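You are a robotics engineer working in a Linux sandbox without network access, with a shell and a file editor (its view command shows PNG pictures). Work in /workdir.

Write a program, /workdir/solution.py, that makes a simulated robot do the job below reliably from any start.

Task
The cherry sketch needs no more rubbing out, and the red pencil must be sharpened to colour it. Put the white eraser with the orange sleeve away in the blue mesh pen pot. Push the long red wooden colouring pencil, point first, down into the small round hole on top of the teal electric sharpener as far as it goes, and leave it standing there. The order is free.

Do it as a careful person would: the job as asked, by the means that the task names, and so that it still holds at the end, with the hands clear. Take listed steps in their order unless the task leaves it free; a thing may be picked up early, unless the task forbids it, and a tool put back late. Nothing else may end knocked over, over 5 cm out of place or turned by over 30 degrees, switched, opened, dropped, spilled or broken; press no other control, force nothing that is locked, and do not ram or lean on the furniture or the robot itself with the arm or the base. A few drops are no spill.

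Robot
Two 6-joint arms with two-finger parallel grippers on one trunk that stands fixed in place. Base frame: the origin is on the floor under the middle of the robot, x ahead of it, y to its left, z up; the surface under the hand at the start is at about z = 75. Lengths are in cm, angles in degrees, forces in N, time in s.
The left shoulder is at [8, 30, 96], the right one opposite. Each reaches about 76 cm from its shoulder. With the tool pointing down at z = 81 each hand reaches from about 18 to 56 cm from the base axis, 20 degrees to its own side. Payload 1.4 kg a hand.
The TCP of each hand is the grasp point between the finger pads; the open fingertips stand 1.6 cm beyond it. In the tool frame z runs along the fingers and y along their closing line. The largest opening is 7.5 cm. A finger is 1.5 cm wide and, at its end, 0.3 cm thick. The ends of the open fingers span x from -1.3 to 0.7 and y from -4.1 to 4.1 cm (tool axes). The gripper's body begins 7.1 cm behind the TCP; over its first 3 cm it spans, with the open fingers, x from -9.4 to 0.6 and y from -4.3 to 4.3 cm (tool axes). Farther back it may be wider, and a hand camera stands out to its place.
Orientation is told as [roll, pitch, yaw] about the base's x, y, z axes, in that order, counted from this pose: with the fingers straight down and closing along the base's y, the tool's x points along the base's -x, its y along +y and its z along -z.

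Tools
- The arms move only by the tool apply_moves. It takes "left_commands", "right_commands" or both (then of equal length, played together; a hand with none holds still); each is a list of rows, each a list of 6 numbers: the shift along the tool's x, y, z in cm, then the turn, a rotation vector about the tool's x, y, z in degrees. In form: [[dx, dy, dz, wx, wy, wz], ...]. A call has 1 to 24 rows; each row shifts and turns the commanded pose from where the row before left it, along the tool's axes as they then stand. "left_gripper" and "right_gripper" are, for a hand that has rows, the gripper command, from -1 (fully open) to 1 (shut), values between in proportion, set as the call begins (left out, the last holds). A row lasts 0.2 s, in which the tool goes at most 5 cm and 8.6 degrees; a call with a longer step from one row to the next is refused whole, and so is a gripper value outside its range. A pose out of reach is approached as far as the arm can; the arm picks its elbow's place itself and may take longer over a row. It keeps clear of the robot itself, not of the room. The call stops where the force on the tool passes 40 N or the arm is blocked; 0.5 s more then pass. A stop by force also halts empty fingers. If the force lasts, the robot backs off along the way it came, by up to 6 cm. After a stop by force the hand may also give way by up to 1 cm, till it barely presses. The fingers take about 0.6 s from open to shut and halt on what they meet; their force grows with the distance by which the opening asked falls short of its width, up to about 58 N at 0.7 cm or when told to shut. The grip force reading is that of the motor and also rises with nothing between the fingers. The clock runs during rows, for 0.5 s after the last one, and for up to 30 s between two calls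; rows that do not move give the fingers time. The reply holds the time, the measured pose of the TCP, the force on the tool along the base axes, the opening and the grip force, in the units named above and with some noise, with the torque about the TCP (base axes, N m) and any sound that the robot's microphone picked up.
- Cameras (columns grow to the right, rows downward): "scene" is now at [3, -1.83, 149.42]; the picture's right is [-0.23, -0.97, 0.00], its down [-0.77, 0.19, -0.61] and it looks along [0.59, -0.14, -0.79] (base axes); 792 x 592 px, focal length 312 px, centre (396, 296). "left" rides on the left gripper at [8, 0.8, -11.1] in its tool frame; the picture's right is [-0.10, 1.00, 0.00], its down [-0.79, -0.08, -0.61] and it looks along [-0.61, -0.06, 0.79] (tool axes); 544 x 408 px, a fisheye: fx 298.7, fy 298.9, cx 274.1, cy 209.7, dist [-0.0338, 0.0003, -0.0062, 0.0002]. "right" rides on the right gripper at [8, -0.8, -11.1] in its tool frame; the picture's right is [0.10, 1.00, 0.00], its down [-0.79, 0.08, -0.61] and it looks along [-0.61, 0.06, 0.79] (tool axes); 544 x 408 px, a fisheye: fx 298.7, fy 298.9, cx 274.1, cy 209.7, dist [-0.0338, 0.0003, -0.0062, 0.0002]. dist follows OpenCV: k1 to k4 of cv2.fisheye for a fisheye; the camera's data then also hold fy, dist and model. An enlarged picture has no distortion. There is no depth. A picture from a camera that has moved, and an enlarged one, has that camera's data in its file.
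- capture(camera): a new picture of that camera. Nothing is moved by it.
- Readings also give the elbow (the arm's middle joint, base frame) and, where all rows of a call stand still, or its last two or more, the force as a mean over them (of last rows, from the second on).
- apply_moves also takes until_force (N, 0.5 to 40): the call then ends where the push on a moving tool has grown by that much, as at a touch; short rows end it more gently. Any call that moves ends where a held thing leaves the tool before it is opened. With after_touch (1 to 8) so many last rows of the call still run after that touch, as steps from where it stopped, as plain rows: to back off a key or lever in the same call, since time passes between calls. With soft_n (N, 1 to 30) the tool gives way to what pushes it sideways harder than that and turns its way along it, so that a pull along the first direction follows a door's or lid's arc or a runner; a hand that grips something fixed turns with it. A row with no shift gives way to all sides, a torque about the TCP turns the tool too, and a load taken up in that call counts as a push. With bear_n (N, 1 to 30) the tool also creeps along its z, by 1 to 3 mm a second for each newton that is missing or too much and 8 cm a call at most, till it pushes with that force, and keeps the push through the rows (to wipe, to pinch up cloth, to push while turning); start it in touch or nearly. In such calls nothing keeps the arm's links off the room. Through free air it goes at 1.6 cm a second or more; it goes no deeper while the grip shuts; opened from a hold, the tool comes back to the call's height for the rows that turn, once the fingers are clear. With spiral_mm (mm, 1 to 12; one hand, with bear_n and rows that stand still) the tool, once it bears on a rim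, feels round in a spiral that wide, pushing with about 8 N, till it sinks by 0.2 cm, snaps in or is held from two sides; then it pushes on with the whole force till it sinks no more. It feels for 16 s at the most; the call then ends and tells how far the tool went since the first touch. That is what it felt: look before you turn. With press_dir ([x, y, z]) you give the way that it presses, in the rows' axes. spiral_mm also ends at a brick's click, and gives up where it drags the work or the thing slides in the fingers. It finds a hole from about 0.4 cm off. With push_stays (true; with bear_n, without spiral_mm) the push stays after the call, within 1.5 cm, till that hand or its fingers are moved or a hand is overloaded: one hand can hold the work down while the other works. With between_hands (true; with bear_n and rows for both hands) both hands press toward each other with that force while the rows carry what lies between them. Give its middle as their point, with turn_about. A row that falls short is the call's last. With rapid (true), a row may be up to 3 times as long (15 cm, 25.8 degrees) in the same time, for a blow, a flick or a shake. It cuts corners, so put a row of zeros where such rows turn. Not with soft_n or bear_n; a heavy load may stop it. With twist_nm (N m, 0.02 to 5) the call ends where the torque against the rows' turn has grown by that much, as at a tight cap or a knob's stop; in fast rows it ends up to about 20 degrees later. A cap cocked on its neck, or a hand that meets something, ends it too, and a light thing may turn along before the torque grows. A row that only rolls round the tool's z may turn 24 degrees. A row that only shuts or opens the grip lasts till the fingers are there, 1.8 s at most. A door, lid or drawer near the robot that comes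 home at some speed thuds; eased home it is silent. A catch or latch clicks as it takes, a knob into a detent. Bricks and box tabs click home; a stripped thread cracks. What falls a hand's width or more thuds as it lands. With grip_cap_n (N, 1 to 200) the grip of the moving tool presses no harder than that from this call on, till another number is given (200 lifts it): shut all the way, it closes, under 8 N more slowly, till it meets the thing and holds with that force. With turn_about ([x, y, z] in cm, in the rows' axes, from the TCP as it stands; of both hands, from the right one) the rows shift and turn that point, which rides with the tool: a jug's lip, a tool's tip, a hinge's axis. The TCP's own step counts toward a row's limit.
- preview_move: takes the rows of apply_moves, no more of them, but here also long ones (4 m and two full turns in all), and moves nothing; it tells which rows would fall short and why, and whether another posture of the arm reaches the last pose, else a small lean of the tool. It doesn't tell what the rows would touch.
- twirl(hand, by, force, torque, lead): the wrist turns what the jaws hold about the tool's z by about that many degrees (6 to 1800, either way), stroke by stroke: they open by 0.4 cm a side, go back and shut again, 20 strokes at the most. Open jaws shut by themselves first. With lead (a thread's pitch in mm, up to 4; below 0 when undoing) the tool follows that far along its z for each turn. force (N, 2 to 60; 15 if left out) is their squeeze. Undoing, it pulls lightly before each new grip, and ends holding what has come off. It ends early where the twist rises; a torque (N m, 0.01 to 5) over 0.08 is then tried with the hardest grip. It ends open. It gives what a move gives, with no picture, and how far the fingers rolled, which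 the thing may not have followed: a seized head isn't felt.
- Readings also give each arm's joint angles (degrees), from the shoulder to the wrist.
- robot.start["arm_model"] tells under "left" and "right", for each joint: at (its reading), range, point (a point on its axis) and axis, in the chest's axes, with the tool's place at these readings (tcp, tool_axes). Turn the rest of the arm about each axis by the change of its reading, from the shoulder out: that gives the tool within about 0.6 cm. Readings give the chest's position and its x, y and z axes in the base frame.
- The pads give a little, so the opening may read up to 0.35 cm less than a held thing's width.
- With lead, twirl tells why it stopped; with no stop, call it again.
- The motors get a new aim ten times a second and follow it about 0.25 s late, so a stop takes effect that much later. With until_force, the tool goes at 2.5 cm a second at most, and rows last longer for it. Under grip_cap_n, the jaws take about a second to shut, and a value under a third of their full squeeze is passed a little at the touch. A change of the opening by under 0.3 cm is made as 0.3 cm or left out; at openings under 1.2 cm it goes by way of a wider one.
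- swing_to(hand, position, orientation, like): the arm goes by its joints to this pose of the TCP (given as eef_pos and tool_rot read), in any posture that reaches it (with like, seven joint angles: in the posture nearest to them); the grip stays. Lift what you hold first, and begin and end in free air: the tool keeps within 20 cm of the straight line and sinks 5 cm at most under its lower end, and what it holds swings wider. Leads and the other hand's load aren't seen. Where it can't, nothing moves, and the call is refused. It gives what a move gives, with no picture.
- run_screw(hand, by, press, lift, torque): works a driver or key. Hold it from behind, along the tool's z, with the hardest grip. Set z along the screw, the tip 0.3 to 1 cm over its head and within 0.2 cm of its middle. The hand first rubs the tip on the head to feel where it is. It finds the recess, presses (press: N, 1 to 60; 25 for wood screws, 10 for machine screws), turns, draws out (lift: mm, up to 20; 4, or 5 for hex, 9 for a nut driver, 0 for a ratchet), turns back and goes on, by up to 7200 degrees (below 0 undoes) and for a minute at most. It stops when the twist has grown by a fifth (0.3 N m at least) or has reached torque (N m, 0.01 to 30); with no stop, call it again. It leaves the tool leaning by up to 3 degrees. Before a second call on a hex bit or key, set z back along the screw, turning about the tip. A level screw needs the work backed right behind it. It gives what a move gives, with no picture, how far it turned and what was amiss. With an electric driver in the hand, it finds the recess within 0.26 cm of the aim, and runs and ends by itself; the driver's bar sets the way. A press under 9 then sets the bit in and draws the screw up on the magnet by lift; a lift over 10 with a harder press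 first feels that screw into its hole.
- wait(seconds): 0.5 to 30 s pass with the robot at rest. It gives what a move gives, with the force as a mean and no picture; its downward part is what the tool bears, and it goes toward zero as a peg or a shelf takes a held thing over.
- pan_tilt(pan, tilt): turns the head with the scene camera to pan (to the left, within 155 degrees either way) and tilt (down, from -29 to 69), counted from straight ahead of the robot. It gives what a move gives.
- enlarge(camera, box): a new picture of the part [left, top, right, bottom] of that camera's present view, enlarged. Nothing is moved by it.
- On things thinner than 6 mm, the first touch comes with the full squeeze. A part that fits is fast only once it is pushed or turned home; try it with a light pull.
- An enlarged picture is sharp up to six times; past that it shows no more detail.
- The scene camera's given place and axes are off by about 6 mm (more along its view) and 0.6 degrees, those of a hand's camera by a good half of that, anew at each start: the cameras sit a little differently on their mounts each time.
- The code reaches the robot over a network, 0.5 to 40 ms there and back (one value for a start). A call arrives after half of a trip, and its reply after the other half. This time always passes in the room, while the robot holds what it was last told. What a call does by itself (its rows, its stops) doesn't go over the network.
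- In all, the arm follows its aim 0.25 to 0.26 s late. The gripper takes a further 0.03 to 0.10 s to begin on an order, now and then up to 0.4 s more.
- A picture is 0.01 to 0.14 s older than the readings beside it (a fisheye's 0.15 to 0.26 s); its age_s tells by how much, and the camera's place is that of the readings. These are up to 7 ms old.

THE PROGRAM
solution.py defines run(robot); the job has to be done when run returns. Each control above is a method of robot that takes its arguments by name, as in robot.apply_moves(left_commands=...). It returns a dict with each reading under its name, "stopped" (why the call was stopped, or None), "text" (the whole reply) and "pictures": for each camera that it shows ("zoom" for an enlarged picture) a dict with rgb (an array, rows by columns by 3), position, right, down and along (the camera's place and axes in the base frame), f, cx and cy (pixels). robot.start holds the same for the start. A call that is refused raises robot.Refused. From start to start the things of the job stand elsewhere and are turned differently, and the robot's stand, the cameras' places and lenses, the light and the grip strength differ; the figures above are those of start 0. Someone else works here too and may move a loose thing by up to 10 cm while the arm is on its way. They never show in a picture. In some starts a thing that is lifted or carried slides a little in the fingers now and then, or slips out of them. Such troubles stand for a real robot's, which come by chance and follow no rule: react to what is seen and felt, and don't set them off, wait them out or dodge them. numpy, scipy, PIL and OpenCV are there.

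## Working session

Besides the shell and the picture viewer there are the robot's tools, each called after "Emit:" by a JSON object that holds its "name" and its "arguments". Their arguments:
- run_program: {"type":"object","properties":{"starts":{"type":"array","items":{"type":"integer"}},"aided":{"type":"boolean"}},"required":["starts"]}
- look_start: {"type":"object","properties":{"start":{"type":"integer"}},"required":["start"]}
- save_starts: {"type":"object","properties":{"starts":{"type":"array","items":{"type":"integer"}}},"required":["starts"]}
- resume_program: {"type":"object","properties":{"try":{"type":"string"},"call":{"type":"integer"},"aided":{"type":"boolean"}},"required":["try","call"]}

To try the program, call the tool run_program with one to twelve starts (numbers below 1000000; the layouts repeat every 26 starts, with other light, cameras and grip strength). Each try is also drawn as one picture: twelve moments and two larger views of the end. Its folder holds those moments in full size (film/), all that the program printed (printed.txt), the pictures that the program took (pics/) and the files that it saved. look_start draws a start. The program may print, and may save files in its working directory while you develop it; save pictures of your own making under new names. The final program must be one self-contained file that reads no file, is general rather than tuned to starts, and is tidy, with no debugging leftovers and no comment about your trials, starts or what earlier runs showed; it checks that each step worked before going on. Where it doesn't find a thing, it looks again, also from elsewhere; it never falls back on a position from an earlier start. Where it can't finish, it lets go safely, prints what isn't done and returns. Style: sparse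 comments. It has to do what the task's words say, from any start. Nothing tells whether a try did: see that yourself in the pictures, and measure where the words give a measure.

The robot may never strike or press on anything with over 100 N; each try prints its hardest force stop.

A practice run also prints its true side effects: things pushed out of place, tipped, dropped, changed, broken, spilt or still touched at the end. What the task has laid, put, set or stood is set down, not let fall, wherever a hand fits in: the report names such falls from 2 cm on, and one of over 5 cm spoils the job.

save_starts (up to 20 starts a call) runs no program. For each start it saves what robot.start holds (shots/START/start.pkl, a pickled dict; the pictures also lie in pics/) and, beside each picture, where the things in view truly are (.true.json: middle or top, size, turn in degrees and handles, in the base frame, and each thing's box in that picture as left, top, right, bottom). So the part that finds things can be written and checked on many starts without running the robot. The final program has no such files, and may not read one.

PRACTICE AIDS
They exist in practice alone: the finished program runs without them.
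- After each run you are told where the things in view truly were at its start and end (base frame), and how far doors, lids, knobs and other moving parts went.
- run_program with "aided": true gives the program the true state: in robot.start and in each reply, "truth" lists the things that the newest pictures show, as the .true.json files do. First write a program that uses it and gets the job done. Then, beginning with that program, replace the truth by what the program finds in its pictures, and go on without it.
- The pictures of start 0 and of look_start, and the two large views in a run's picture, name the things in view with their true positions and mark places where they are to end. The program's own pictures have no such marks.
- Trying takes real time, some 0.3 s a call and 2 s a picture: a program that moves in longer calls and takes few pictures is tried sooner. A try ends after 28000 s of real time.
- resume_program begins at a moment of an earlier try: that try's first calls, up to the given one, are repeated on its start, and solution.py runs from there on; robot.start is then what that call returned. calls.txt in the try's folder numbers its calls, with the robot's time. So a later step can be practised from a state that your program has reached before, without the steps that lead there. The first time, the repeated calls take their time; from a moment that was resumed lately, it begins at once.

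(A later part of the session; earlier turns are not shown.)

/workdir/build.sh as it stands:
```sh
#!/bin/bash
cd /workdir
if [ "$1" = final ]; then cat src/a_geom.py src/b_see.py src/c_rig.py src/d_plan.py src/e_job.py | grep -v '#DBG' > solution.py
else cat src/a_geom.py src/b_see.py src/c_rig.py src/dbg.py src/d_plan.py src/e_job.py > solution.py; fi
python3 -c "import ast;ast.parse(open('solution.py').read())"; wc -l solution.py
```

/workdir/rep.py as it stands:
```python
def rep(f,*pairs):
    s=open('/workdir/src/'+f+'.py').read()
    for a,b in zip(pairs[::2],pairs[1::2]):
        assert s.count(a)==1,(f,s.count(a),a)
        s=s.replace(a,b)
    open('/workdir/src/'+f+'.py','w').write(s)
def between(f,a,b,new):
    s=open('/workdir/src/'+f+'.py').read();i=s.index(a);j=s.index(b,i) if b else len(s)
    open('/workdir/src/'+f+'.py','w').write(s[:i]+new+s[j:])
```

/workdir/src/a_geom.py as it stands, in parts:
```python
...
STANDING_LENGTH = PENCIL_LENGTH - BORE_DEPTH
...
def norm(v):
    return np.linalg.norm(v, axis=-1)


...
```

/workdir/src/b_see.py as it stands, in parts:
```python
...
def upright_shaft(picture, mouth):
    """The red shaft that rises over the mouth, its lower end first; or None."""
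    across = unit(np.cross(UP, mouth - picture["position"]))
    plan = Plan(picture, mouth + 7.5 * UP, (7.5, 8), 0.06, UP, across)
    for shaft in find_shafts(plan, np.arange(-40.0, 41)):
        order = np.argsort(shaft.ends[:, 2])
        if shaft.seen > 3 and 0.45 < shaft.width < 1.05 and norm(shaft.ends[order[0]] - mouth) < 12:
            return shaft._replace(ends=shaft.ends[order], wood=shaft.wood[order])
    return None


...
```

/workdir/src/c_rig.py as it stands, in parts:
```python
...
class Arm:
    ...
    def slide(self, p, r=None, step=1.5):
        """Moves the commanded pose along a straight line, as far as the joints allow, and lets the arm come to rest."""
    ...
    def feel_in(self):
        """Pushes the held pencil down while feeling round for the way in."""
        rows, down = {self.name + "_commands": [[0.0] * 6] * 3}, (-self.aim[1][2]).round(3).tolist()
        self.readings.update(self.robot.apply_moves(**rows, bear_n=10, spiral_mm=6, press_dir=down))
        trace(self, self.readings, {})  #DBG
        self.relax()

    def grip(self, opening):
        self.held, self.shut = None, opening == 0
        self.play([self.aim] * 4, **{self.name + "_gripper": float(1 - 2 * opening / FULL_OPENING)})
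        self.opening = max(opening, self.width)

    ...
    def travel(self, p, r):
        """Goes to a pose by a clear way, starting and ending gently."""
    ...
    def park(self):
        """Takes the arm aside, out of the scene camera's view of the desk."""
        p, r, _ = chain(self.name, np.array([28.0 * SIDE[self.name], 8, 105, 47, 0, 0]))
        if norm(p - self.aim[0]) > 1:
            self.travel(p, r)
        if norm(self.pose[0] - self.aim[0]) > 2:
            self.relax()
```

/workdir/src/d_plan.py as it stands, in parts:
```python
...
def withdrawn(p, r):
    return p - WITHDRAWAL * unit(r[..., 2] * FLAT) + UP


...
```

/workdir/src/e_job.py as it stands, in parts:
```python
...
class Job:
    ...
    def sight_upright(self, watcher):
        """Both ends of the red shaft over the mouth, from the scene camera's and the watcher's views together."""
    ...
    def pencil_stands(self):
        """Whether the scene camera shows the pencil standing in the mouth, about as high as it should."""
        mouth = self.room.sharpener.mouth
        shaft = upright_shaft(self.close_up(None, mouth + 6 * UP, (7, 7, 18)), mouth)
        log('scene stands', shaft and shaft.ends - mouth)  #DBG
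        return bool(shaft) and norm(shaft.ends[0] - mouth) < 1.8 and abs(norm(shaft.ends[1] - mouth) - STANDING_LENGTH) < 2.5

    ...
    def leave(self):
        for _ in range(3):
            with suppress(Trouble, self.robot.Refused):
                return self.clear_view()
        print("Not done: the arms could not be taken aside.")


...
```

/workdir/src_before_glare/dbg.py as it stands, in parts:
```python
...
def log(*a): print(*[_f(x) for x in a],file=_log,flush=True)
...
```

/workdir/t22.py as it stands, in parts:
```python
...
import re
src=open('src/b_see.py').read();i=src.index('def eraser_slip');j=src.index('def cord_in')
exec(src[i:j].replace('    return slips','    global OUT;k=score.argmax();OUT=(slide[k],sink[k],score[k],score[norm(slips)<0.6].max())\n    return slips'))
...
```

```bash
cd /workdir && cat src/d_plan.py src/dbg.py
```

```text
# ---------------------------------------------------------------- planning

Goal = namedtuple("Goal", "cost position axes")
Grasp = namedtuple("Grasp", "cost position axes arm opening held")

GIVER_OFFSET, TAKER_OFFSET = 4.3, -2.0
TAKER_ALONG = np.array([np.cos(np.radians(35)), 0, np.sin(np.radians(35))])
TAKER_HOLD = Bar(-0.5 * Z - TAKER_OFFSET * TAKER_ALONG, TAKER_ALONG, PENCIL_SIZE, Z)
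TAKER_OPENING = 4.5
BACK_OFF = np.array([0.2, 0.0, -1.0])
WITHDRAWAL = 8.0


def risk(arm, p, r, opening, held=None, wanted=3.0, without=None):
    """For each pose, a cost that grows near the joints' limits and near things; infinite where it cannot be."""
    q, spare = joints(arm.name, p, r)
    cost = np.full(len(q), np.inf)
    good = spare > 2
    if good.any():
        centres, radii = arm_balls(arm.name, q[good], opening, held)
        over_desk = (centres[..., 2] - radii - DESK)[:, FINGER_BALLS:].min(-1)
        gap = np.minimum(arm.room.gaps(centres, radii, without).min(-1), over_desk)
        strain = np.maximum(0, 14 - spare[good]) / 3 + np.maximum(0, 62 - q[good, 2]) / 8
        cost[good] = np.where(gap > 0.5, strain + 0.7 * np.maximum(0, wanted - gap) ** 2, np.inf)
    return cost


def blind_cost(room, views):
    return sum(3.0 * (angle(views, blind) < 12) for blind in room.blind_views)


def cheapest(cost):
    order = np.argsort(cost)
    return order[np.isfinite(cost[order])]


def best_goal(cost, p, r):
    k = np.argmin(cost)
    return Goal(cost[k], p[k], r[k]) if np.isfinite(cost[k]) else None


def cost_of(goal, otherwise):
    return min(goal.cost, otherwise) if goal else otherwise


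def desk_grasps(arm, bar, opening, offsets, sides=(0, 180), skews=(0,), tilts=(0,), near=None):
    """Ways to take a lying bar, the best first. Offsets run along the bar from its middle."""
    offset, side, skew, tilt, lean = grid(offsets, sides, skews, tilts, np.arange(-35.0, 56, 5))
    camera_side = turn(UP, side) @ bar.along
    square = leaning(camera_side, lean)
    r = turn(turn(UP, side + skew) @ bar.along, tilt) @ turn(UP, skew) @ square
    rise = 0.65 * np.abs(np.sin(np.radians(lean))) + opening / 2 * np.abs(np.sin(np.radians(tilt)))
    pads = camera_side * (0.018 * lean - 0.27)[:, None]
    p = (bar.centre + np.outer(offset, bar.along) - pads) * FLAT + np.outer(DESK + rise, UP) - r @ FINGERTIP
    cost = ((lean - 12) / 22) ** 2 + (skew / 9) ** 2 + (tilt / 7) ** 2 + (offset - offsets[0]) ** 2
    cost = cost + risk(arm, p, r, opening) + 0.3 * risk(arm, p + 6 * UP, r, opening)
    good = np.isfinite(cost)
    centres, radii = tool_balls(arm.name, p[good], r[good], opening)
    cost[good] += 4 * np.maximum(0, 0.7 - arm.room.clutter_gaps(centres, radii, bar).min(-1, initial=9))
    cost[good] += np.minimum(30 * np.maximum(0, 0.9 - arm.room.cord_gaps(bar, p[good], r[good], opening)) ** 2, 30)
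    cost += blind_cost(arm.room, bar.centre - p - 3 * UP - r @ camera_place(arm.name))
    for failed in arm.failed_grasps:
        cost += 2 * (turn_size(failed, r) < 14)
    if near:
        cost += turn_size(near.axes, r) / 4
    return [Grasp(cost[k], p[k], r[k], arm, opening, in_hand(bar, p[k], square[k])) for k in cheapest(cost)[:12]]


def plan_eraser_grasp(arms, eraser, near=None):
    """A grasp from which the eraser can go into the pot, or else one that can bring it nearer."""
    across, lengthwise = [], []
    for arm in arms:
        for spare, cost in ((3.4, 0), (2.2, 1.5)):
            found = desk_grasps(arm, eraser, eraser.size[1] + spare, (0, -1, 1), (0, 180),
                                (-18, -9, 0, 9, 18), (-14, 0, 14), near)
            across += [g._replace(cost=g.cost + cost) for g in found[:3]]
        found = desk_grasps(arm, eraser, FULL_OPENING, (0,), (90, 270), (-8, 0, 8), near=near)
        lengthwise += [g._replace(cost=g.cost + 10) for g in found[:1]]
    across = [g._replace(cost=g.cost + cost_of(plan_release(g.arm, g.held), 8)) for g in across]
    return min(across + lengthwise, key=lambda g: g.cost, default=None)


def plan_pencil_grasp(arms, pencil, near=None):
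    """A grasp that serves for inserting, or else for handing over, or else for bringing the pencil nearer.

    Where the cord leaves no room for one, the fingers only straddle an end of the pencil, and nothing is held.
    """
    options = []
    for arm in arms:
        for opening, cost in ((3.6, 0), (2.4, 1.5)):
            for grasp in desk_grasps(arm, pencil, opening, (-1.5, -3, 0), near=near):
                options.append(grasp._replace(cost=grasp.cost + cost + cost_of(plan_insertion(arm, grasp.held), 15)))
            for grasp in desk_grasps(arm, pencil, opening, (GIVER_OFFSET, 5.2, 3.4), near=near)[:1]:
                later = 2 + cost_of(plan_insertion(arm.partner, TAKER_HOLD), 13)
                options.append(grasp._replace(cost=grasp.cost + cost + later))
            for grasp in desk_grasps(arm, pencil, opening, (0, -2, 2, -4, -6), skews=(-10, 0, 10), near=near)[:1]:
                options.append(grasp._replace(cost=grasp.cost + cost + 15))
        if len(arm.room.cord_near(pencil, 2.0)):
            for end in (7.8, -7.6):
                for grasp in desk_grasps(arm, pencil, 2.0, (end,), near=near)[:1]:
                    options.append(grasp._replace(cost=grasp.cost + 12, held=None))
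    return min(options, key=lambda g: g.cost, default=None)


def plan_first_look(grasp):
    """A place above all that stands on the desk from which the hand's camera sees the place of the grasp."""
    arm, target = grasp.arm, grasp.position * FLAT + UP * (DESK + 0.5)
    height, back, inward = grid(np.arange(6.0, 19), np.arange(0.0, 14), np.arange(0.0, 11, 2))
    p = grasp.position + np.outer(height, UP) + np.outer(back, unit(grasp.axes[:, 0] * FLAT))
    p += np.outer(inward, unit((shoulder(arm.name) - target) * FLAT))
    r = np.broadcast_to(grasp.axes, (len(p), 3, 3))
    camera = p + grasp.axes @ camera_place(arm.name)
    off_axis = angle(target - camera, grasp.axes @ CAMERA_AXIS)
    hidden = arm.room.gaps(np.linspace(target, camera, 16)[2:], 1.0).min(0) < 0
    cost = risk(arm, p, r, grasp.opening, wanted=4.5) + np.maximum(height / 3, 15 - height) + back / 8 + inward / 5
    cost += np.maximum(0, off_axis - 20) / 3 + 10 * hidden + blind_cost(arm.room, target - camera)
    return p[np.argmin(cost)]


def plan_rest(arm):
    """A pose that lays the held thing on a free patch in the middle of the desk."""
    x, y, azimuth = grid(np.arange(-6.0, 9, 2), np.arange(-20.0, 21, 2.5), np.arange(0, 360, 15.0))
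    centre = arm.room.middle + np.stack([x, y, np.full(len(x), arm.held.size[2] / 2)], -1)
    p, r = pose_for(arm.held, centre, heading(azimuth), -UP)
    p = p + np.outer(np.maximum(0, DESK + 0.3 - (p + r @ FINGERTIP)[:, 2]), UP)
    cost = (x ** 2 + y ** 2) / 50 + risk(arm, p, r, arm.width + 2, wanted=5) + risk(arm, p + 6 * UP, r, arm.width)
    if arm.held.size == PENCIL_SIZE:
        cost += ((azimuth - 180) / 40) ** 2
    good = np.isfinite(cost)
    centres, radii = tool_balls(arm.name, p[good], r[good], arm.width + 2, arm.held)
    standing = arm.room.gaps(centres, radii).min(-1, initial=9)
    lying = np.minimum(arm.room.clutter_gaps(centres, radii), cKDTree(arm.room.cord).query(centres)[0] - radii)
    lying = lying.min(-1, initial=9)
    cost[good] += 2 * np.maximum(0, 4 - standing) ** 2 + np.maximum(0, 3 - lying) ** 2
    return best_goal(cost, p, r)


def plan_release(arm, held):
    """The pose that has the eraser deepest in the pot while the opened fingers keep off its wall; or None."""
    opening = held.size[0 if abs(held.along[1]) > 0.7 else 1] + 0.8
    lean, shift, depth = grid(np.arange(-10.0, 51, 5), np.arange(-2.5, 2.6, 0.2), np.arange(1.0, 5.1, 0.33))
    r = leaning(X, lean)
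    p = np.outer(shift, X) - np.outer(depth, UP) - r @ FINGERTIP
    centres, radii = tool_balls(arm.name, p, r, opening, held)
    beside = np.abs(norm(centres * FLAT) - POT_RADIUS + POT_RIM / 2) - POT_RIM / 2
    wall = (outside(beside, centres[..., 2]) - radii).min(-1)
    worth = np.where(wall > 0.5, depth + 4 * np.minimum(wall, 0.9), -np.inf)
    best = [k for k in (np.argmax(np.where(lean == value, worth, -np.inf)) for value in set(lean)) if worth[k] > 0]
    if not best:
        return None
    k, azimuth = grid(best, np.arange(0, 360, 10.0))
    p, r = arm.room.pot + carried(turn(UP, azimuth), p[k]), turn(UP, azimuth) @ r[k]
    cost = risk(arm, p, r, opening, without="pot") + 0.3 * risk(arm, p + 8 * UP, r, opening, without="pot")
    cost += angle(heading(azimuth), shoulder(arm.name) * FLAT - arm.room.pot * FLAT) / 150 + (7.5 - worth[k])
    return best_goal(cost, p, r)


def withdrawn(p, r):
    return p - WITHDRAWAL * unit(r[..., 2] * FLAT) + UP


def insertion_goals(arm, held):
    """Poses that have the held pencil upright with its point at the mouth, in the scene camera's sight; best first."""
    mouth = arm.room.sharpener.mouth
    p, r = pose_for(held, mouth + UP * PENCIL_LENGTH / 2, -UP, heading(np.arange(0, 360, 10.0)))
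    deep = p - BORE_DEPTH * UP
    cost = risk(arm, p + 4 * UP, r, 1.0) + risk(arm, deep - UP, r, 5.0) + risk(arm, withdrawn(deep, r), r, 5.0)
    good = np.isfinite(cost)
    if good.any():
        q, spare = joints(arm.name, p[good] + UP, r[good])
        seen = sight_gap(arm.room.eye, [mouth, mouth + 4 * UP, mouth + 7 * UP], *arm_balls(arm.name, q, 1.0))
        cost[good] += np.where(seen > 0.3, 2 * np.maximum(0, 2 - seen), np.inf) + np.maximum(0, 30 - spare) / 15
    return [Goal(cost[k], p[k], r[k]) for k in cheapest(cost)]


def plan_insertion(arm, held):
    return next(iter(insertion_goals(arm, held)), None)


def plan_handover(giver):
    """The giver's pose for passing the pencil on, and the taker's way of coming at it; or None."""
    taker = giver.partner
    x, y, z, azimuth, dip, roll = grid((-4.0, 0.0, 4.0), (-3.0, 4.0, 11.0), (10.0, 13.0, 16.0, 20.0),
                                       np.arange(0, 360, 15.0), (0, 15, 30, 45), np.arange(-120, 121, 15.0))
    centre = giver.room.middle + np.stack([x, y, z], -1)
    along = heading(azimuth) * np.cos(np.radians(dip))[:, None] - np.outer(np.sin(np.radians(dip)), UP)
    down = carried(turn(along, roll), axes(-UP, along)[..., 0])
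    p, r = pose_for(giver.held, centre, along, down)
    from_edge = centre[:, 0] - np.abs(along[:, 0]) * PENCIL_LENGTH / 2 - giver.room.front
    base = np.where(joints(giver.name, p, r)[1] > 6, z / 5 + np.maximum(0, 10 - from_edge) / 3, np.inf)
    k, twist = grid(cheapest(base), (-100, -80, 80, 100))
    side = carried(turn(along[k], twist), down[k])
    p2, r2 = pose_for(TAKER_HOLD, centre[k], along[k], side)
    kept = joints(taker.name, p2, r2)[1] > 6
    k, side, p2, r2 = k[kept], side[kept], p2[kept], r2[kept]
    cost = base[k] + risk(giver, p[k], r[k], 3.0, giver.held, 5) + risk(taker, p2, r2, TAKER_OPENING, wanted=5)
    cost += risk(taker, p2 + 7 * r2 @ BACK_OFF, r2, TAKER_OPENING, wanted=5)
    cost += risk(giver, p[k] - 5 * r[k][..., 2], r[k], 3.0)
    best, best_cost = None, np.inf
    for i in cheapest(cost)[:300]:
        gap = ball_gap(arm_balls(giver.name, joints(giver.name, p[k[i]], r[k[i]])[0], 3.0),
                       arm_balls(taker.name, joints(taker.name, p2[i], r2[i])[0], TAKER_OPENING))
        total = cost[i] + 2 * max(0, 3.5 - gap)
        if gap > 1.8 and total < best_cost:
            best, best_cost = (p[k[i]], r[k[i]], side[i]), total
    return best


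def plan_watch(arm, goal):
    """A pose from which the hand's camera sees the other hand insert, from another side than the scene camera."""
    mouth, eye, inserter = arm.room.sharpener.mouth, arm.room.eye, arm.partner.name
    deep = goal.position - BORE_DEPTH * UP
    others = [arm_balls(inserter, joints(inserter, p, goal.axes)[0], 5.0)
              for p in (goal.position + UP, deep, withdrawn(deep, goal.axes))]
    azimuth, rise, distance, swing, nod = grid(np.arange(0, 360, 8.0), (20, 24, 28, 34, 42), (27, 32, 38, 45, 52),
                                               (-22, -8, 0, 8, 22), (0, 12))
    camera = mouth + distance[:, None] * (heading(azimuth) * np.cos(np.radians(rise))[:, None]
                                          + np.outer(np.sin(np.radians(rise)), UP))
    r = leaning(heading(azimuth + swing), 75.0 - rise + nod)
    p = camera - r @ camera_place(arm.name)
    alike = np.abs(heading(azimuth) @ unit((eye - mouth) * FLAT))
    cost = np.where(alike < 0.8, 8 * alike ** 2, np.inf) + ((rise - 34) / 8) ** 2 + (swing / 15) ** 2 + distance / 10
    cost += nod / 12 + risk(arm, p, r, FULL_OPENING, wanted=5)
    low = [mouth, mouth + 4 * UP, mouth + 7 * UP]
    whole = low + [mouth + STANDING_LENGTH * UP]
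    for k in cheapest(cost)[:400]:
        centres, radii = own = arm_balls(arm.name, joints(arm.name, p[k], r[k])[0], FULL_OPENING)
        if (min(ball_gap(own, other) for other in others) > 4.5 and segment_distance(centres, *whole[::3]).min() > 8
                and sight_gap(eye, whole, *own) > 1.5 and sight_gap(camera[k], low, *others[0]) > 1.2
                and sight_gap(camera[k], whole, centres[:FINGER_BALLS], radii[:FINGER_BALLS]) > 1.0):
            return Goal(cost[k], p[k], r[k])
    return None


def plan_watched_insertion(arm):
    """The poses of the inserting hand and of the watching hand; or None."""
    pairs = [(goal, plan_watch(arm.partner, goal)) for goal in insertion_goals(arm, arm.held)[:6]]
    return min((pair for pair in pairs if pair[1]), key=lambda pair: pair[0].cost + pair[1].cost / 2, default=None)
import time as _t
_log=open('log.txt','w')
np.set_printoptions(precision=2,suppress=True,linewidth=400)
def _f(x):
    if isinstance(x,(float,np.floating)): return '%.2f'%x
    if isinstance(x,np.ndarray): return '['+' '.join('%.2f'%v for v in x.ravel())+']'
    if isinstance(x,Bar): return _f(x.centre)+'@%.0f'%np.degrees(np.arctan2(x.along[1],x.along[0]))+(' edge' if x.size[2]>2 else '')
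    if isinstance(x,tuple): return '('+' '.join(_f(v) for v in x)+')'
    return str(x)
def log(*a): print(*[_f(x) for x in a],file=_log,flush=True)
def truth(readings,n):
    t=[t for t in readings.get('truth',[]) if t['name']==n];return t[0] if t else None
_last={}
def trace(arm,reply,options):
    p,r=arm.pose;pc,rc=arm.aim
    extra=[l for l in reply['text'].split('\n') if not l.startswith(('left','right','chest','head pan','clock'))]
    o=''
    if arm.held:
        t=truth(reply,'blunt colouring pencil' if arm.held.size[0]>9 else 'eraser')
        if t: o=f"true {t['centre']} {t['yaw']} {t['tilt']} inhand {r.T@(np.array(t['centre'])-p)-arm.held.centre}"
    for n in ('pen pot','electric pencil sharpener','eraser','blunt colouring pencil'):
        t=truth(reply,n)
        if t:
            c=np.array(t['centre']);held=any(a.held and (a.held.size[0]>9)==(n[0]=='b') and n[:2] in('bl','er') for a in (arm,arm.partner))
            if not held and (n not in _last or norm(c-_last[n])>0.25): log('TRUE',n[:8],c,t['tilt'],'moved %.1f'%norm(c-_last[n]) if n in _last else '',reply['clock'],p)
            _last[n]=c
    log('     mv',arm.name[0],reply['clock'],'at',p,'err',p-pc,round(turn_size(r,rc),1),'F',reply[arm.name+'_force'],'w',arm.width,reply['stopped'] or '',extra or '',o)
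```

```bash
cd /workdir && sed -n 1,270p src/e_job.py
```

```text
# ---------------------------------------------------------------- the job

WORK_MIDDLE, WORK_HALF = np.array([56.0, -6.0, DESK]), (25, 42)
ATTEMPTS = 6
IN_POT = "in the pot"


class Job:
    def __init__(self, robot):
        self.robot = robot
        self.readings = dict(robot.start)
        self.room = Room()
        self.arms = [Arm(robot, self.readings, self.room, name) for name in SIDE]
        self.arms[0].partner, self.arms[1].partner = self.arms[::-1]
        self.mounts, self.mount_errors = {}, {}
        for arm in self.arms:
            picture, (p, r) = robot.start["pictures"][arm.name], arm.pose
            self.mounts[arm] = reposed(picture, r.T @ (picture["position"] - p), r.T)
            self.mount_errors[arm] = camera_error(self.mounts[arm], arm.width)
        self.scene = None
        self.overview = None
        self.landmarks = []
        self.last_seen = {}

    # ------------------------------------------------------------ looking

    def corrected(self, arm, picture):
        return reposed(picture, picture["position"] + arm.pose[1] @ self.mount_errors[arm] - arm.sag * UP)

    def capture(self, arm):
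        return self.corrected(arm, self.robot.capture(camera=arm.name)["pictures"][arm.name])

    def close_up(self, arm, centre, size):
        """An enlarged picture of a box, by the arm's camera or, without an arm, by the scene camera."""
        view = self.scene
        if arm:
            mount, (p, r) = self.mounts[arm], arm.pose
            view = self.corrected(arm, reposed(mount, p + r @ mount["position"], r))
        uv = project(view, box_corners(centre, X, size))
        limit = np.array(view["rgb"].shape[1::-1])
        low, high = np.clip([uv.min(0), uv.max(0)], 0, limit)
        if (high - low).min() < 8:
            raise Trouble("the place is out of the camera's view")
        box = [int(v) for v in (*low, *high)]
        picture = self.robot.enlarge(camera=arm.name if arm else "scene", box=box)["pictures"]["zoom"]
        return self.corrected(arm, picture) if arm else picture

    def take_overview(self):
        return self.close_up(None, WORK_MIDDLE + 4 * UP, (2 * WORK_HALF[0], 2 * WORK_HALF[1], 8))

    def views(self):
        """Pictures of the desk with the region each covers: one overall, then closer, then from the hands."""
        yield self.overview, WORK_MIDDLE, WORK_HALF
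        for y in (-2, 22, -26, 44, -48):
            centre = np.array([54.0, y, DESK])
            yield self.close_up(None, centre + 4 * UP, (50, 40, 10)), centre, (27, 22)
        for arm in self.arms:
            side = SIDE[arm.name]
            for x, y, azimuth, lean in ((44, 12, 150, 15), (52, 0, 110, 35), (52, 34, 190, 20), (54, 22, 250, 15)):
                p, r = np.array([x, y * side, DESK + 18]), leaning(heading(azimuth * side), lean)
                if risk(arm, p[None], r[None], arm.opening)[0] < 3:
                    arm.travel(p, r)
                    yield self.capture(arm), p * FLAT + DESK * UP, (24, 24)
            arm.park()

    def search(self, name, finder):
        for picture, centre, half in self.views():
            found = finder(picture, centre, half)
            log('search', name, centre, found)  #DBG
            if found is not None:
                for arm in self.arms:
                    arm.park()
                return found
        raise Trouble("the %s was not found" % name)

    def closer(self, picture, centre, size):
        """A sharper picture of a box, by the camera that took this picture."""
        for arm in self.arms:
            if norm(picture["position"] - arm.pose[0]) < 20:
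                return self.close_up(arm, centre, size)
        return self.close_up(None, centre, size)

    def sharpener_in(self, picture, centre, half):
        mouth = find_mouth(picture, centre, half)
        return None if mouth is None else fit_sharpener(picture, mouth)

    def eraser_in(self, picture, centre, half):
        """The eraser, in the pot or on the desk; or None."""
        pot = self.room.pot
        if (np.abs(pot - centre)[:2] < np.array(half) - 6).all():
            closer = self.closer(picture, pot - 5 * UP, (11, 11, 11))
            seen = find_pot(closer, pot, (7, 7), 0.8)
            log('orange in pot', seen, seen is not None and orange_in_pot(closer, seen))  #DBG
            if seen is not None and orange_in_pot(closer, seen) > 1.0:
                return IN_POT
        spots = eraser_spots(Plan(picture, centre + 0.6 * UP, half, 0.1))
        for spot in [spot for spot in spots if spot[0] > self.room.front + 1][:5]:
            doubt = 0.3 if norm(picture["position"] - self.room.eye) < 5 else 2.0
            eraser, quality = fit_eraser(self.closer(picture, spot, (10, 10, 2)), spot, ERASER_SIZES, doubt)
            log('  eraser?', spot, eraser, quality)  #DBG
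            if quality > 0.68:
                return on_desk(eraser)
        return None

    def pencil_in(self, picture, centre, half):
        """The red pencil, lying on the desk with its point in sight; or None."""
        for shaft in find_shafts(Plan(picture, centre + 0.4 * UP, half, 0.1))[:3]:
            if shaft.seen > 5:
                middle, along = shaft.ends.mean(0), unit(shaft.ends[0] - shaft.ends[1])
                closer = self.closer(picture, middle, (*(12 + 14 * np.abs(along[:2])), 1))
                shaft = trace_shaft(closer, middle, along, np.cross(UP, along))
            log('  pencil?', shaft)  #DBG
            if shaft and shaft.seen > 8 and 0.5 < shaft.width < 0.98 and shaft.wood[0] > max(0.35, shaft.wood[1] + 0.25):
                return pencil_of(shaft)
        return None

    def clear_view(self):
        """Puts down whatever is held and takes both arms aside."""
        for arm in sorted(self.arms, key=lambda a: a.held is not None):
            if arm.shut and arm.width > EMPTY_GRIP:
                self.lay_down(arm)
            arm.held, arm.sag = None, 0.0
            if arm.height < DESK + SHARPENER_HEIGHT + 4:
                arm.shift(6 * UP)
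            arm.park()

    def survey(self):
        """Finds the desk's edge and what stands and lies on it."""
        if self.scene is None:
            self.robot.pan_tilt(pan=-5, tilt=54)
            self.scene = self.robot.capture(camera="scene")["pictures"]["scene"]
            self.room.eye = self.scene["position"]
        self.overview = self.take_overview()
        self.landmarks = [(finder, finder(self.overview, WORK_MIDDLE, WORK_HALF)) for finder in (find_pot, find_mouth)]
        desk = Plan(self.overview, WORK_MIDDLE + 0.6 * UP, WORK_HALF, 0.15)
        low = opened(~(desk.yellow | desk.white | desk.blue | desk.teal), 0.75 / desk.cell)
        self.room.clutter = desk.points[::2, ::2][low[::2, ::2]]
        self.room.cord = cord_in(desk)
        self.room.front = desk.points[0, np.argmax(desk.yellow.mean(0) > 0.4), 0]
        log('front', self.room.front)  #DBG
        self.room.sharpener = self.search("sharpener", self.sharpener_in)
        self.room.pot = self.search("pen pot", find_pot)

    def check_landmarks(self, arm, trusting):
        """Makes sure that pot and sharpener stand where the survey found them, as far as the arm lets them show."""
        picture = self.take_overview()
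        for finder, before in self.landmarks:
            if before is not None:
                now = finder(picture, before, (16, 16))
                hidden = trusting or sight_gap(self.room.eye, ring(before, 3.0, 8), *arm.balls()) < 3
                if not hidden if now is None else norm(now - before) > 1.5:
                    log('landmark', before, now)  #DBG
                    raise Trouble("the pen pot or the sharpener has been moved")

    def sight_eraser(self, arm, eraser):
        picture = self.capture(arm)
        doubt = max(1.2, 0.09 * norm(picture["position"] - eraser.centre))
        for spot in eraser_spots(Plan(picture, eraser.centre, (11, 11), 0.08), expected=True)[:5]:
            seen, quality = fit_eraser(self.close_up(arm, spot, (8, 8, 3)), spot, ERASER_SIZES, doubt)
            log('  sight eraser', seen, quality)  #DBG
            if quality > 0.6:
                return on_desk(seen)
        return None

    def sight_held_eraser(self, arm):
        """How the eraser now sits in the fingers."""
        eraser = placed(arm.held, *arm.pose)
        slip = eraser_slip(self.close_up(arm, eraser.centre, (8, 8, 4)), eraser)
        log('  held eraser', slip @ arm.pose[1])  #DBG
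        return arm.held._replace(centre=arm.held.centre + slip @ arm.pose[1])

    def sight_pencil(self, arm, pencil):
        plan = Plan(self.capture(arm), pencil.centre, (12, 7), 0.06, pencil.along, np.cross(UP, pencil.along))
        for shaft in find_shafts(plan, np.arange(-25.0, 26)):
            log('  sight pencil', shaft)  #DBG
            if shaft.seen < 4 or not 0.42 < shaft.width < 1.0:
                continue
            order = np.argsort(-shaft.ends @ pencil.along)
            shaft = shaft._replace(ends=shaft.ends[order], wood=shaft.wood[order])
            seen = pencil_of(shaft)
            slid = (seen.centre - pencil.centre) @ seen.along
            if norm(shaft.ends[0] - shaft.ends[1]) > PAINTED_LENGTH - 1 or shaft.wood[0] > 0.35 and slid > -3:
                return seen
            return seen._replace(centre=seen.centre - slid * seen.along)
        return None

    def sight_offered(self, taker, pencil):
        """The pencil in the other hand as the taker sees it: in the plane of the pads, as near as its length tells."""
        p, r = taker.partner.pose
        picture = self.capture(taker)
        pads = pencil.centre + pencil.along * ((p - pencil.centre) @ pencil.along)
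        across = unit(np.cross(r[:, 1], pencil.along))
        for shaft in find_shafts(Plan(picture, pads - 6.5 * pencil.along, (6, 9), 0.06, pencil.along, across),
                                 np.arange(-45.0, 46)):
            order = np.argsort(shaft.ends @ pencil.along)
            blunt, front = shaft.ends[order]
            along, scale = unit(front - blunt), PAINTED_LENGTH / norm(front - blunt)
            log('  sight offered', shaft, norm(np.cross(pads - blunt, along)), (pads - blunt) @ along, scale)  #DBG
            if shaft.seen > 4 and 0.5 < shaft.width < 1.05 and norm(np.cross(pads - blunt, along)) < 5.0:
                if shaft.wood[order[1]] > 0.35 and scale > 1.15:
                    blunt = front - PAINTED_LENGTH * along
                elif shaft.wood[order[1]] > 0.35 and scale > 0.85:
                    blunt = picture["position"] + scale * (blunt - picture["position"])
                return pencil._replace(centre=blunt + along * PENCIL_LENGTH / 2, along=along)
        raise Trouble("the pencil does not show in the other hand")

    def sight_upright(self, watcher):
        """Both ends of the red shaft over the mouth, from the scene camera's and the watcher's views together."""
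        mouth, pictures, shafts = self.room.sharpener.mouth, [], []
        for arm, tilt_doubt in ((None, 0.5), (watcher, 4.0)):
            pictures.append(centred_on_funnel(self.close_up(arm, mouth + 5 * UP, (8, 8, 24)), mouth, tilt_doubt))
            if pictures[-1] is None:
                raise Trouble("the sharpener's mouth is not in sight")
            shafts.append(upright_shaft(pictures[-1], mouth))
            log('  upright', pictures[-1]['position'], shafts[-1])  #DBG
            if shafts[-1] is None:
                raise Trouble("the pencil does not show over the sharpener")
        eye, camera = (picture["position"] for picture in pictures)
        normal = np.cross(*(shafts[0].ends - eye))
        rays = shafts[1].ends - camera
        return camera + rays * (((eye - camera) @ normal) / (rays @ normal))[:, None], shafts[1].wood

    # ------------------------------------------------------------ picking up and putting down

    def approach(self, name, thing, plan, sight):
        """Brings the open fingers down to the desk around a lying thing, looking at it on the way.

        Returns the grasp and the thing as last seen.
        """
        same_place = norm(thing.centre - self.last_seen.get(name, 0)) < 1.0
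        self.last_seen[name] = thing.centre
        grasp = plan(self.arms, thing)
        if grasp is None:
            raise Trouble("the %s is out of reach" % name)
        arm, hover, felt = grasp.arm, plan_first_look(grasp), False
        for look in range(9):
            log('grasp', arm.name, grasp.cost, grasp.position, angle(grasp.axes[:, 2], -UP), grasp.opening, hover - grasp.position)  #DBG
            if arm.opening != grasp.opening:
                arm.grip(grasp.opening)
            arm.travel(hover, grasp.axes)
            arm.settle(hover, within=0.6)
            if look < 2:
                self.check_landmarks(arm, same_place)
            seen = sight(arm, thing)
            if seen is None:
                self.room.blind_views.append(thing.centre - arm.pose[0] - arm.pose[1] @ camera_place(arm.name))
                raise Trouble("the %s does not show where it was" % name)
            error = (seen.centre - thing.centre) * FLAT
            if not same_place and (norm(error) > 3.0 or abs(seen.along @ thing.along) < 0.9):
                raise Trouble("the %s may have been moved" % name)
            self.room.shift(error)
            thing, grasp, last = seen, plan([arm], seen, grasp), grasp
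            if grasp is None:
                raise Trouble("the %s is out of reach" % name)
            steady = norm(grasp.position - last.position) < 1.2 and turn_size(grasp.axes, last.axes) < 12
            if look > 1 and steady and grasp.opening == last.opening:
                arm.slide(arm.aim[0] + (grasp.position - arm.pose[0]) * FLAT - 0.5 * UP, grasp.axes)
                arm.settle(grasp.position * FLAT + UP * arm.height, within=0.25, tries=2)
                off = arm.lower(grasp.position[2] + arm.sag, 1.8)
                if abs(off) < 0.6 or felt and off < 1.0:
                    return grasp, thing
                if felt or off > 2.0:
                    arm.failed_grasps.append(grasp.axes)
                    raise Trouble("the fingers came down on something")
                arm.sag, felt = arm.sag + off, True
            hover = grasp.position + UP * (arm.sag + (3.0 if look else 6.0))
        raise Trouble("the hand did not come to rest over the %s" % name)
```

```bash
cd /workdir && sed -n 270,520p src/e_job.py
```

```text
    def pick_up(self, name, thing, plan, sight):
        """Takes a lying thing from the desk and returns the arm that holds it."""
        grasp, thing = self.approach(name, thing, plan, sight)
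        arm = grasp.arm
        if grasp.held is None:
            across = np.cross(UP, thing.along)
            cord_side = np.sign(((self.room.cord_near(thing, 3.0) - thing.centre) @ across).sum())
            arm.shift(0.4 * UP - 5.5 * cord_side * across, 0.6)
            raise Trouble("the %s had first to be pushed clear of the cord" % name)
        width = grasp.held.size[0 if abs(grasp.held.along[1]) > 0.7 else 1]
        if abs(grasp.axes[2, 1]) > 0.1 and width + 1.2 < grasp.opening:
            arm.grip(width + 0.8)
            arm.lower(arm.height - 0.4, 1.0)
        arm.grip(0)
        if not max(EMPTY_GRIP, width - 0.7) < arm.width < width + 0.3:
            arm.grip(grasp.opening)
            arm.failed_grasps.append(grasp.axes)
            raise Trouble("the fingers missed the %s" % name)
        arm.held, arm.sag = grasp.held, 0.0
        self.room.clutter, self.room.blind_views = self.room.clutter_without(thing), []
        crossing = self.room.cord_near(thing, 0.25)
        if len(crossing) > 4:
            way = thing.along * np.sign((grasp.position - crossing.mean(0)) @ thing.along)
            arm.shift(1.5 * UP + way * (((crossing - thing.centre) @ way).max() + thing.size[0] / 2 + 1.5), 0.8)
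        arm.shift(5.5 * UP, 1.0)
        return arm

    def lay_down(self, arm):
        goal = arm.held and plan_rest(arm)
        if goal:
            arm.travel(goal.position + 4 * UP, goal.axes)
        arm.lower(goal.position[2] if goal else DESK + 1.5, 1.8)
        arm.grip(min(arm.width + 2, FULL_OPENING))
        arm.shift(7 * UP, 1.0)

    # ------------------------------------------------------------ the eraser

    def hover_over_pot(self, arm):
        """Centres the held eraser over the pot by the hand's camera. Returns the pose in which to let go."""
        for look in range(5):
            goal = plan_release(arm, arm.held)
            if goal is None:
                raise Trouble("the eraser cannot go into the pot as it is held")
            if look and norm((goal.position - arm.pose[0]) * FLAT) < 1.0 and turn_size(goal.axes, arm.aim[1]) < 12:
                return goal
            centres, radii = tool_balls(arm.name, goal.position, goal.axes, arm.width, arm.held)
            above = goal.position + UP * (self.room.pot[2] + 2.0 - (centres[:, 2] - radii).min())
            arm.travel(above, goal.axes)
            arm.settle(above, within=0.4)
            if look == 0:
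                arm.held = self.sight_held_eraser(arm)
            pot = find_pot(self.capture(arm), self.room.pot, (12, 12), 0.8)
            log('pot', self.room.pot, pot, goal.cost, goal.position, angle(goal.axes[:, 2], -UP))  #DBG
            if pot is None:
                raise Trouble("the pen pot is no longer where it was")
            self.room.pot = pot
        raise Trouble("the hand did not come to rest over the pen pot")

    def stow_eraser(self):
        """One go at the eraser. True once it is seen lying in the pot."""
        eraser = self.search("eraser", self.eraser_in)
        if eraser is IN_POT:
            return True
        arm = self.pick_up("eraser", eraser, plan_eraser_grasp, self.sight_eraser)
        goal = self.hover_over_pot(arm)
        arm.slide(arm.aim[0] + (goal.position - arm.pose[0]) * FLAT - UP, goal.axes)
        lag = arm.lag
        while arm.height > goal.position[2] + 0.3:
            drift = (goal.position - arm.pose[0]) * FLAT
            arm.shift(0.7 * drift - UP * min(1.0, arm.height - goal.position[2]), 0.7)
            if arm.lag > lag + 2.2:
                arm.shift(8 * UP, 1.0)
                raise Trouble("the hand met the pen pot")
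        arm.grip(arm.width + 1.0)
        arm.shift(UP * (self.room.pot[2] + 7 - arm.height), 1.0)
        return False

    # ------------------------------------------------------------ the pencil

    def take_offered(self, taker, pencil, side):
        """Closes in on the offered pencil by sight and grips it. Returns how it is then held."""
        for look in range(5):
            seen = self.sight_offered(taker, pencil)
            offset = (taker.partner.pose[0] - seen.centre) @ seen.along
            if look and not 0.0 < offset < 9.0:
                raise Trouble("the pencil has slid too far in the fingers")
            hold = TAKER_HOLD._replace(centre=TAKER_HOLD.centre + np.clip(GIVER_OFFSET - 1 - offset, 0, 3.3) * TAKER_ALONG)
            p, r = pose_for(hold, seen.centre, seen.along, side)
            if joints(taker.name, p, r)[1] < 0 or turn_size(r, taker.aim[1]) > 30:
                raise Trouble("the pencil has turned too far in the fingers")
            centred = look > 0 and abs((p - taker.pose[0]) @ r[:, 1]) < 1.0
            pencil, p = seen, p if centred else p + 3.5 * r @ BACK_OFF
            taker.slide(taker.aim[0] + p - taker.pose[0], r, 1.0)
            taker.settle(p, within=0.25, tries=3)
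            if centred:
                taker.grip(0)
                if EMPTY_GRIP < taker.width < 1.05:
                    return hold
                break
        raise Trouble("the other hand missed the pencil")

    def hand_over(self, giver):
        """Passes the pencil to the other hand, which takes it near the blunt end and pointing along it."""
        taker = giver.partner
        found = plan_handover(giver)
        if found is None:
            raise Trouble("there is no room to hand the pencil over")
        p, r, side = found
        taker.grip(TAKER_OPENING)
        giver.travel(p, r)
        pencil = placed(giver.held, *giver.pose)
        p, r = pose_for(TAKER_HOLD, pencil.centre, pencil.along, side)
        taker.travel(p + 7 * r @ BACK_OFF, r)
        try:
            taker.held = self.take_offered(taker, pencil, side)
        except Trouble:
            taker.grip(TAKER_OPENING)
            taker.shift(-6 * taker.aim[1][:, 2], 1.0)
            raise
        giver.grip(3.0)
        giver.shift(-5.5 * giver.aim[1][:, 2], 1.0)
        giver.park()
        return taker

    def align(self, arm, watcher):
        """Brings the pencil upright with its point just over the mouth. Returns how far over."""
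        mouth = self.room.sharpener.mouth
        for look in range(8):
            (low, high), wood = self.sight_upright(watcher)
            if wood[0] < 0.2:
                raise Trouble("the pencil's point does not show")
            along = unit(low - high)
            point = low + PENCIL_CONE * along
            miss, tilt, gap = norm((point - mouth) * FLAT), angle(along, -UP), point[2] - mouth[2]
            log('align', point - mouth, along, tilt)  #DBG
            if miss < 0.25 + 0.03 * look and tilt < 3 + 0.4 * look and 0.2 < gap < 1.8:
                return gap
            p, r = arm.pose
            spin = turn_between(along, -UP) if tilt > 2.5 else np.eye(3)
            p = mouth + UP * (1.0 if tilt < 10 and miss < 2.5 else 2.5) + spin @ (p - point)
            if joints(arm.name, p, spin @ r)[1] < 0:
                raise Trouble("the pencil has turned too far in the fingers")
            if gap < 0.3:
                arm.shift(UP * (2.0 - gap))
            arm.slide(arm.aim[0] + p - arm.pose[0], spin @ arm.aim[1], 1.0)
            arm.settle(p, within=0.12)
        raise Trouble("the pencil could not be brought over the mouth")

    def push_in(self, arm, watcher):
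        """Sinks the held pencil to the bottom of the bore."""
        for _ in range(3):
            gap = self.align(arm, watcher)
            bottom = arm.height - gap - BORE_DEPTH
            if 0.6 < arm.lower(bottom, 1.2, 2.0) < BORE_DEPTH - 0.8:
                arm.feel_in()
            if -1.5 < arm.height - bottom < 0.8:
                return
            arm.shift(UP * (bottom + BORE_DEPTH + 3 - arm.aim[0][2]), 1.0)
        raise Trouble("the pencil did not go into the hole")

    def insert(self, arm):
        watcher, mouth = arm.partner, self.room.sharpener.mouth
        poses = plan_watched_insertion(arm)
        if poses is None:
            raise Trouble("the pencil cannot go into the sharpener as it is held")
        goal, watch = poses
        arm.travel(goal.position + 4 * UP, goal.axes)
        watcher.grip(FULL_OPENING)
        watcher.travel(watch.position, watch.axes)
        self.push_in(arm, watcher)
        self.room.pencil_stands = True
        for pushes_left in (2, 1, 0):
            p, r = arm.pose
            arm.grip(5.0)
            arm.slide(withdrawn(p, r), step=1.0)
            arm.park()
            (_, top), _ = self.sight_upright(watcher)
            proud = norm(top - mouth) - STANDING_LENGTH
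            log('stands', top - mouth, proud)  #DBG
            if proud < 0.6:
                return
            if pushes_left:
                arm.travel(withdrawn(p, r), r)
                arm.slide(p, step=1.0)
                arm.grip(0)
                arm.feel_in()
        raise Trouble("the pencil does not go all the way in")

    def pencil_stands(self):
        """Whether the scene camera shows the pencil standing in the mouth, about as high as it should."""
        mouth = self.room.sharpener.mouth
        shaft = upright_shaft(self.close_up(None, mouth + 6 * UP, (7, 7, 18)), mouth)
        log('scene stands', shaft and shaft.ends - mouth)  #DBG
        return bool(shaft) and norm(shaft.ends[0] - mouth) < 1.8 and abs(norm(shaft.ends[1] - mouth) - STANDING_LENGTH) < 2.5

    def stand_pencil(self):
        """One go at the pencil. True once it is seen standing in the sharpener."""
        self.room.pencil_stands = self.pencil_stands()
        if self.room.pencil_stands:
            return True
        arm = self.pick_up("pencil", self.search("pencil", self.pencil_in), plan_pencil_grasp, self.sight_pencil)
        direct = plan_insertion(arm, arm.held)
        passed = plan_insertion(arm.partner, TAKER_HOLD) if -arm.held.centre @ arm.held.along > 2.5 else None
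        if cost_of(passed, np.inf) + 2 < cost_of(direct, np.inf):
            self.insert(self.hand_over(arm))
        elif direct:
            self.insert(arm)
        return False

    # ------------------------------------------------------------ the whole

    def attempt(self, step):
        """Repeats a step, each time from a fresh look at the desk, until it reports that its aim is met."""
        for _ in range(ATTEMPTS):
            try:
                self.clear_view()
                self.survey()
                if step():
                    return True
            except (Trouble, self.robot.Refused) as trouble:
                print("Starting over:", trouble)
                log("TROUBLE", trouble)  #DBG
        return False

    def leave(self):
        for _ in range(3):
            with suppress(Trouble, self.robot.Refused):
                return self.clear_view()
        print("Not done: the arms could not be taken aside.")


def run(robot):
    job = Job(robot)
    steps = {"the eraser is not in the pen pot": job.stow_eraser,
             "the red pencil does not stand in the sharpener": job.stand_pencil}
    for _ in range(2):
        faults = [fault for fault, step in steps.items() if not job.attempt(step)]
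    job.leave()
    print("Not done: %s." % " and ".join(faults) if faults else "Done.")
```

```bash
cd /workdir && cat rep.py && cat sm.sh && python3 - <<'E'
from rep import *
rep('src/b_see.py',"0.45 < shaft.width < 1.05 and norm(shaft.ends[order[0]]","0.45 < shaft.width < 1.2 and norm(shaft.ends[order[0]]")
rep('src/e_job.py',"""        for pushes_left in (2, 1, 0):
""","""        for allowed in (0.6, 1.1, 1.1, None):
""")
E
sed -n '/def insert(self/,/def pencil_stands/p' src/e_job.py
```

```text
def rep(f,*pairs):
    s=open('/workdir/src/'+f+'.py').read()
    for a,b in zip(pairs[::2],pairs[1::2]):
        assert s.count(a)==1,(f,s.count(a),a)
        s=s.replace(a,b)
    open('/workdir/src/'+f+'.py','w').write(s)
def between(f,a,b,new):
    s=open('/workdir/src/'+f+'.py').read();i=s.index(a);j=s.index(b,i) if b else len(s)
    open('/workdir/src/'+f+'.py','w').write(s[:i]+new+s[j:])
#!/bin/bash
# short summary of runs
for d in /workdir/runs/$1*; do echo "== $(basename $d) $(tail -1 $d/calls.txt | cut -d' ' -f2)s"; grep -h '^TROUBLE\|lower\|^stands\|^TRUE.*moved\|^align' $d/log.txt | sed 's/  */ /g; s/^align \(\[[^]]*\]\) \[[^]]*\]/A \1/; s/ lower: off/ off/; s/^\(TRUE.*moved [0-9.]* [0-9.]*\).*/\1/' | cut -c1-100 | tr '\n' ';' | cut -c1-${2:-900}; echo; done
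    def insert(self, arm):
        watcher, mouth = arm.partner, self.room.sharpener.mouth
        poses = plan_watched_insertion(arm)
        if poses is None:
            raise Trouble("the pencil cannot go into the sharpener as it is held")
        goal, watch = poses
        arm.travel(goal.position + 4 * UP, goal.axes)
        watcher.grip(FULL_OPENING)
        watcher.travel(watch.position, watch.axes)
        self.push_in(arm, watcher)
        self.room.pencil_stands = True
        for pushes_left in (2, 1, 0):
            p, r = arm.pose
            arm.grip(5.0)
            arm.slide(withdrawn(p, r), step=1.0)
            arm.park()
            (_, top), _ = self.sight_upright(watcher)
            proud = norm(top - mouth) - STANDING_LENGTH
            log('stands', top - mouth, proud)  #DBG
            if proud < 0.6:
                return
            if pushes_left:
                arm.travel(withdrawn(p, r), r)
                arm.slide(p, step=1.0)
                arm.grip(0)
                arm.feel_in()
        raise Trouble("the pencil does not go all the way in")

    def pencil_stands(self):Traceback (most recent call last):
  File "<stdin>", line 2, in <module>
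  File "/workdir/rep.py", line 2, in rep
    s=open('/workdir/src/'+f+'.py').read()
      ~~~~^^^^^^^^^^^^^^^^^^^^^^^^^
FileNotFoundError: [Errno 2] No such file or directory: '/workdir/src/src/b_see.py.py'
```

```bash
cd /workdir && python3 - <<'E'
from rep import *
rep('b_see',"0.45 < shaft.width < 1.05 and norm(shaft.ends[order[0]]","0.45 < shaft.width < 1.2 and norm(shaft.ends[order[0]]")
between('e_job',"        for pushes_left in (2, 1, 0):","    def pencil_stands(self)","""        for pushes in range(3):
            p, r = arm.pose
            arm.grip(5.0)
            arm.slide(withdrawn(p, r), step=1.0)
            arm.park()
            (_, top), _ = self.sight_upright(watcher)
            log('stands', top - mouth, norm(top - mouth) - STANDING_LENGTH)  #DBG
            self.pencil_proud = norm(top - mouth) - STANDING_LENGTH > (1.15 if pushes else 0.6)
            if not self.pencil_proud or pushes == 2:
                return
            arm.travel(withdrawn(p, r), r)
            arm.slide(p, step=1.0)
            arm.grip(0)
            arm.feel_in()

""")
rep('e_job',"        self.last_seen = {}\n","        self.last_seen = {}\n        self.pencil_proud = False\n",
"""    job.leave()
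""","""    if job.pencil_proud:
        faults.append("the pencil does not go all the way in")
    job.leave()
""")
E
./build.sh
```

```text
1717 solution.py
```

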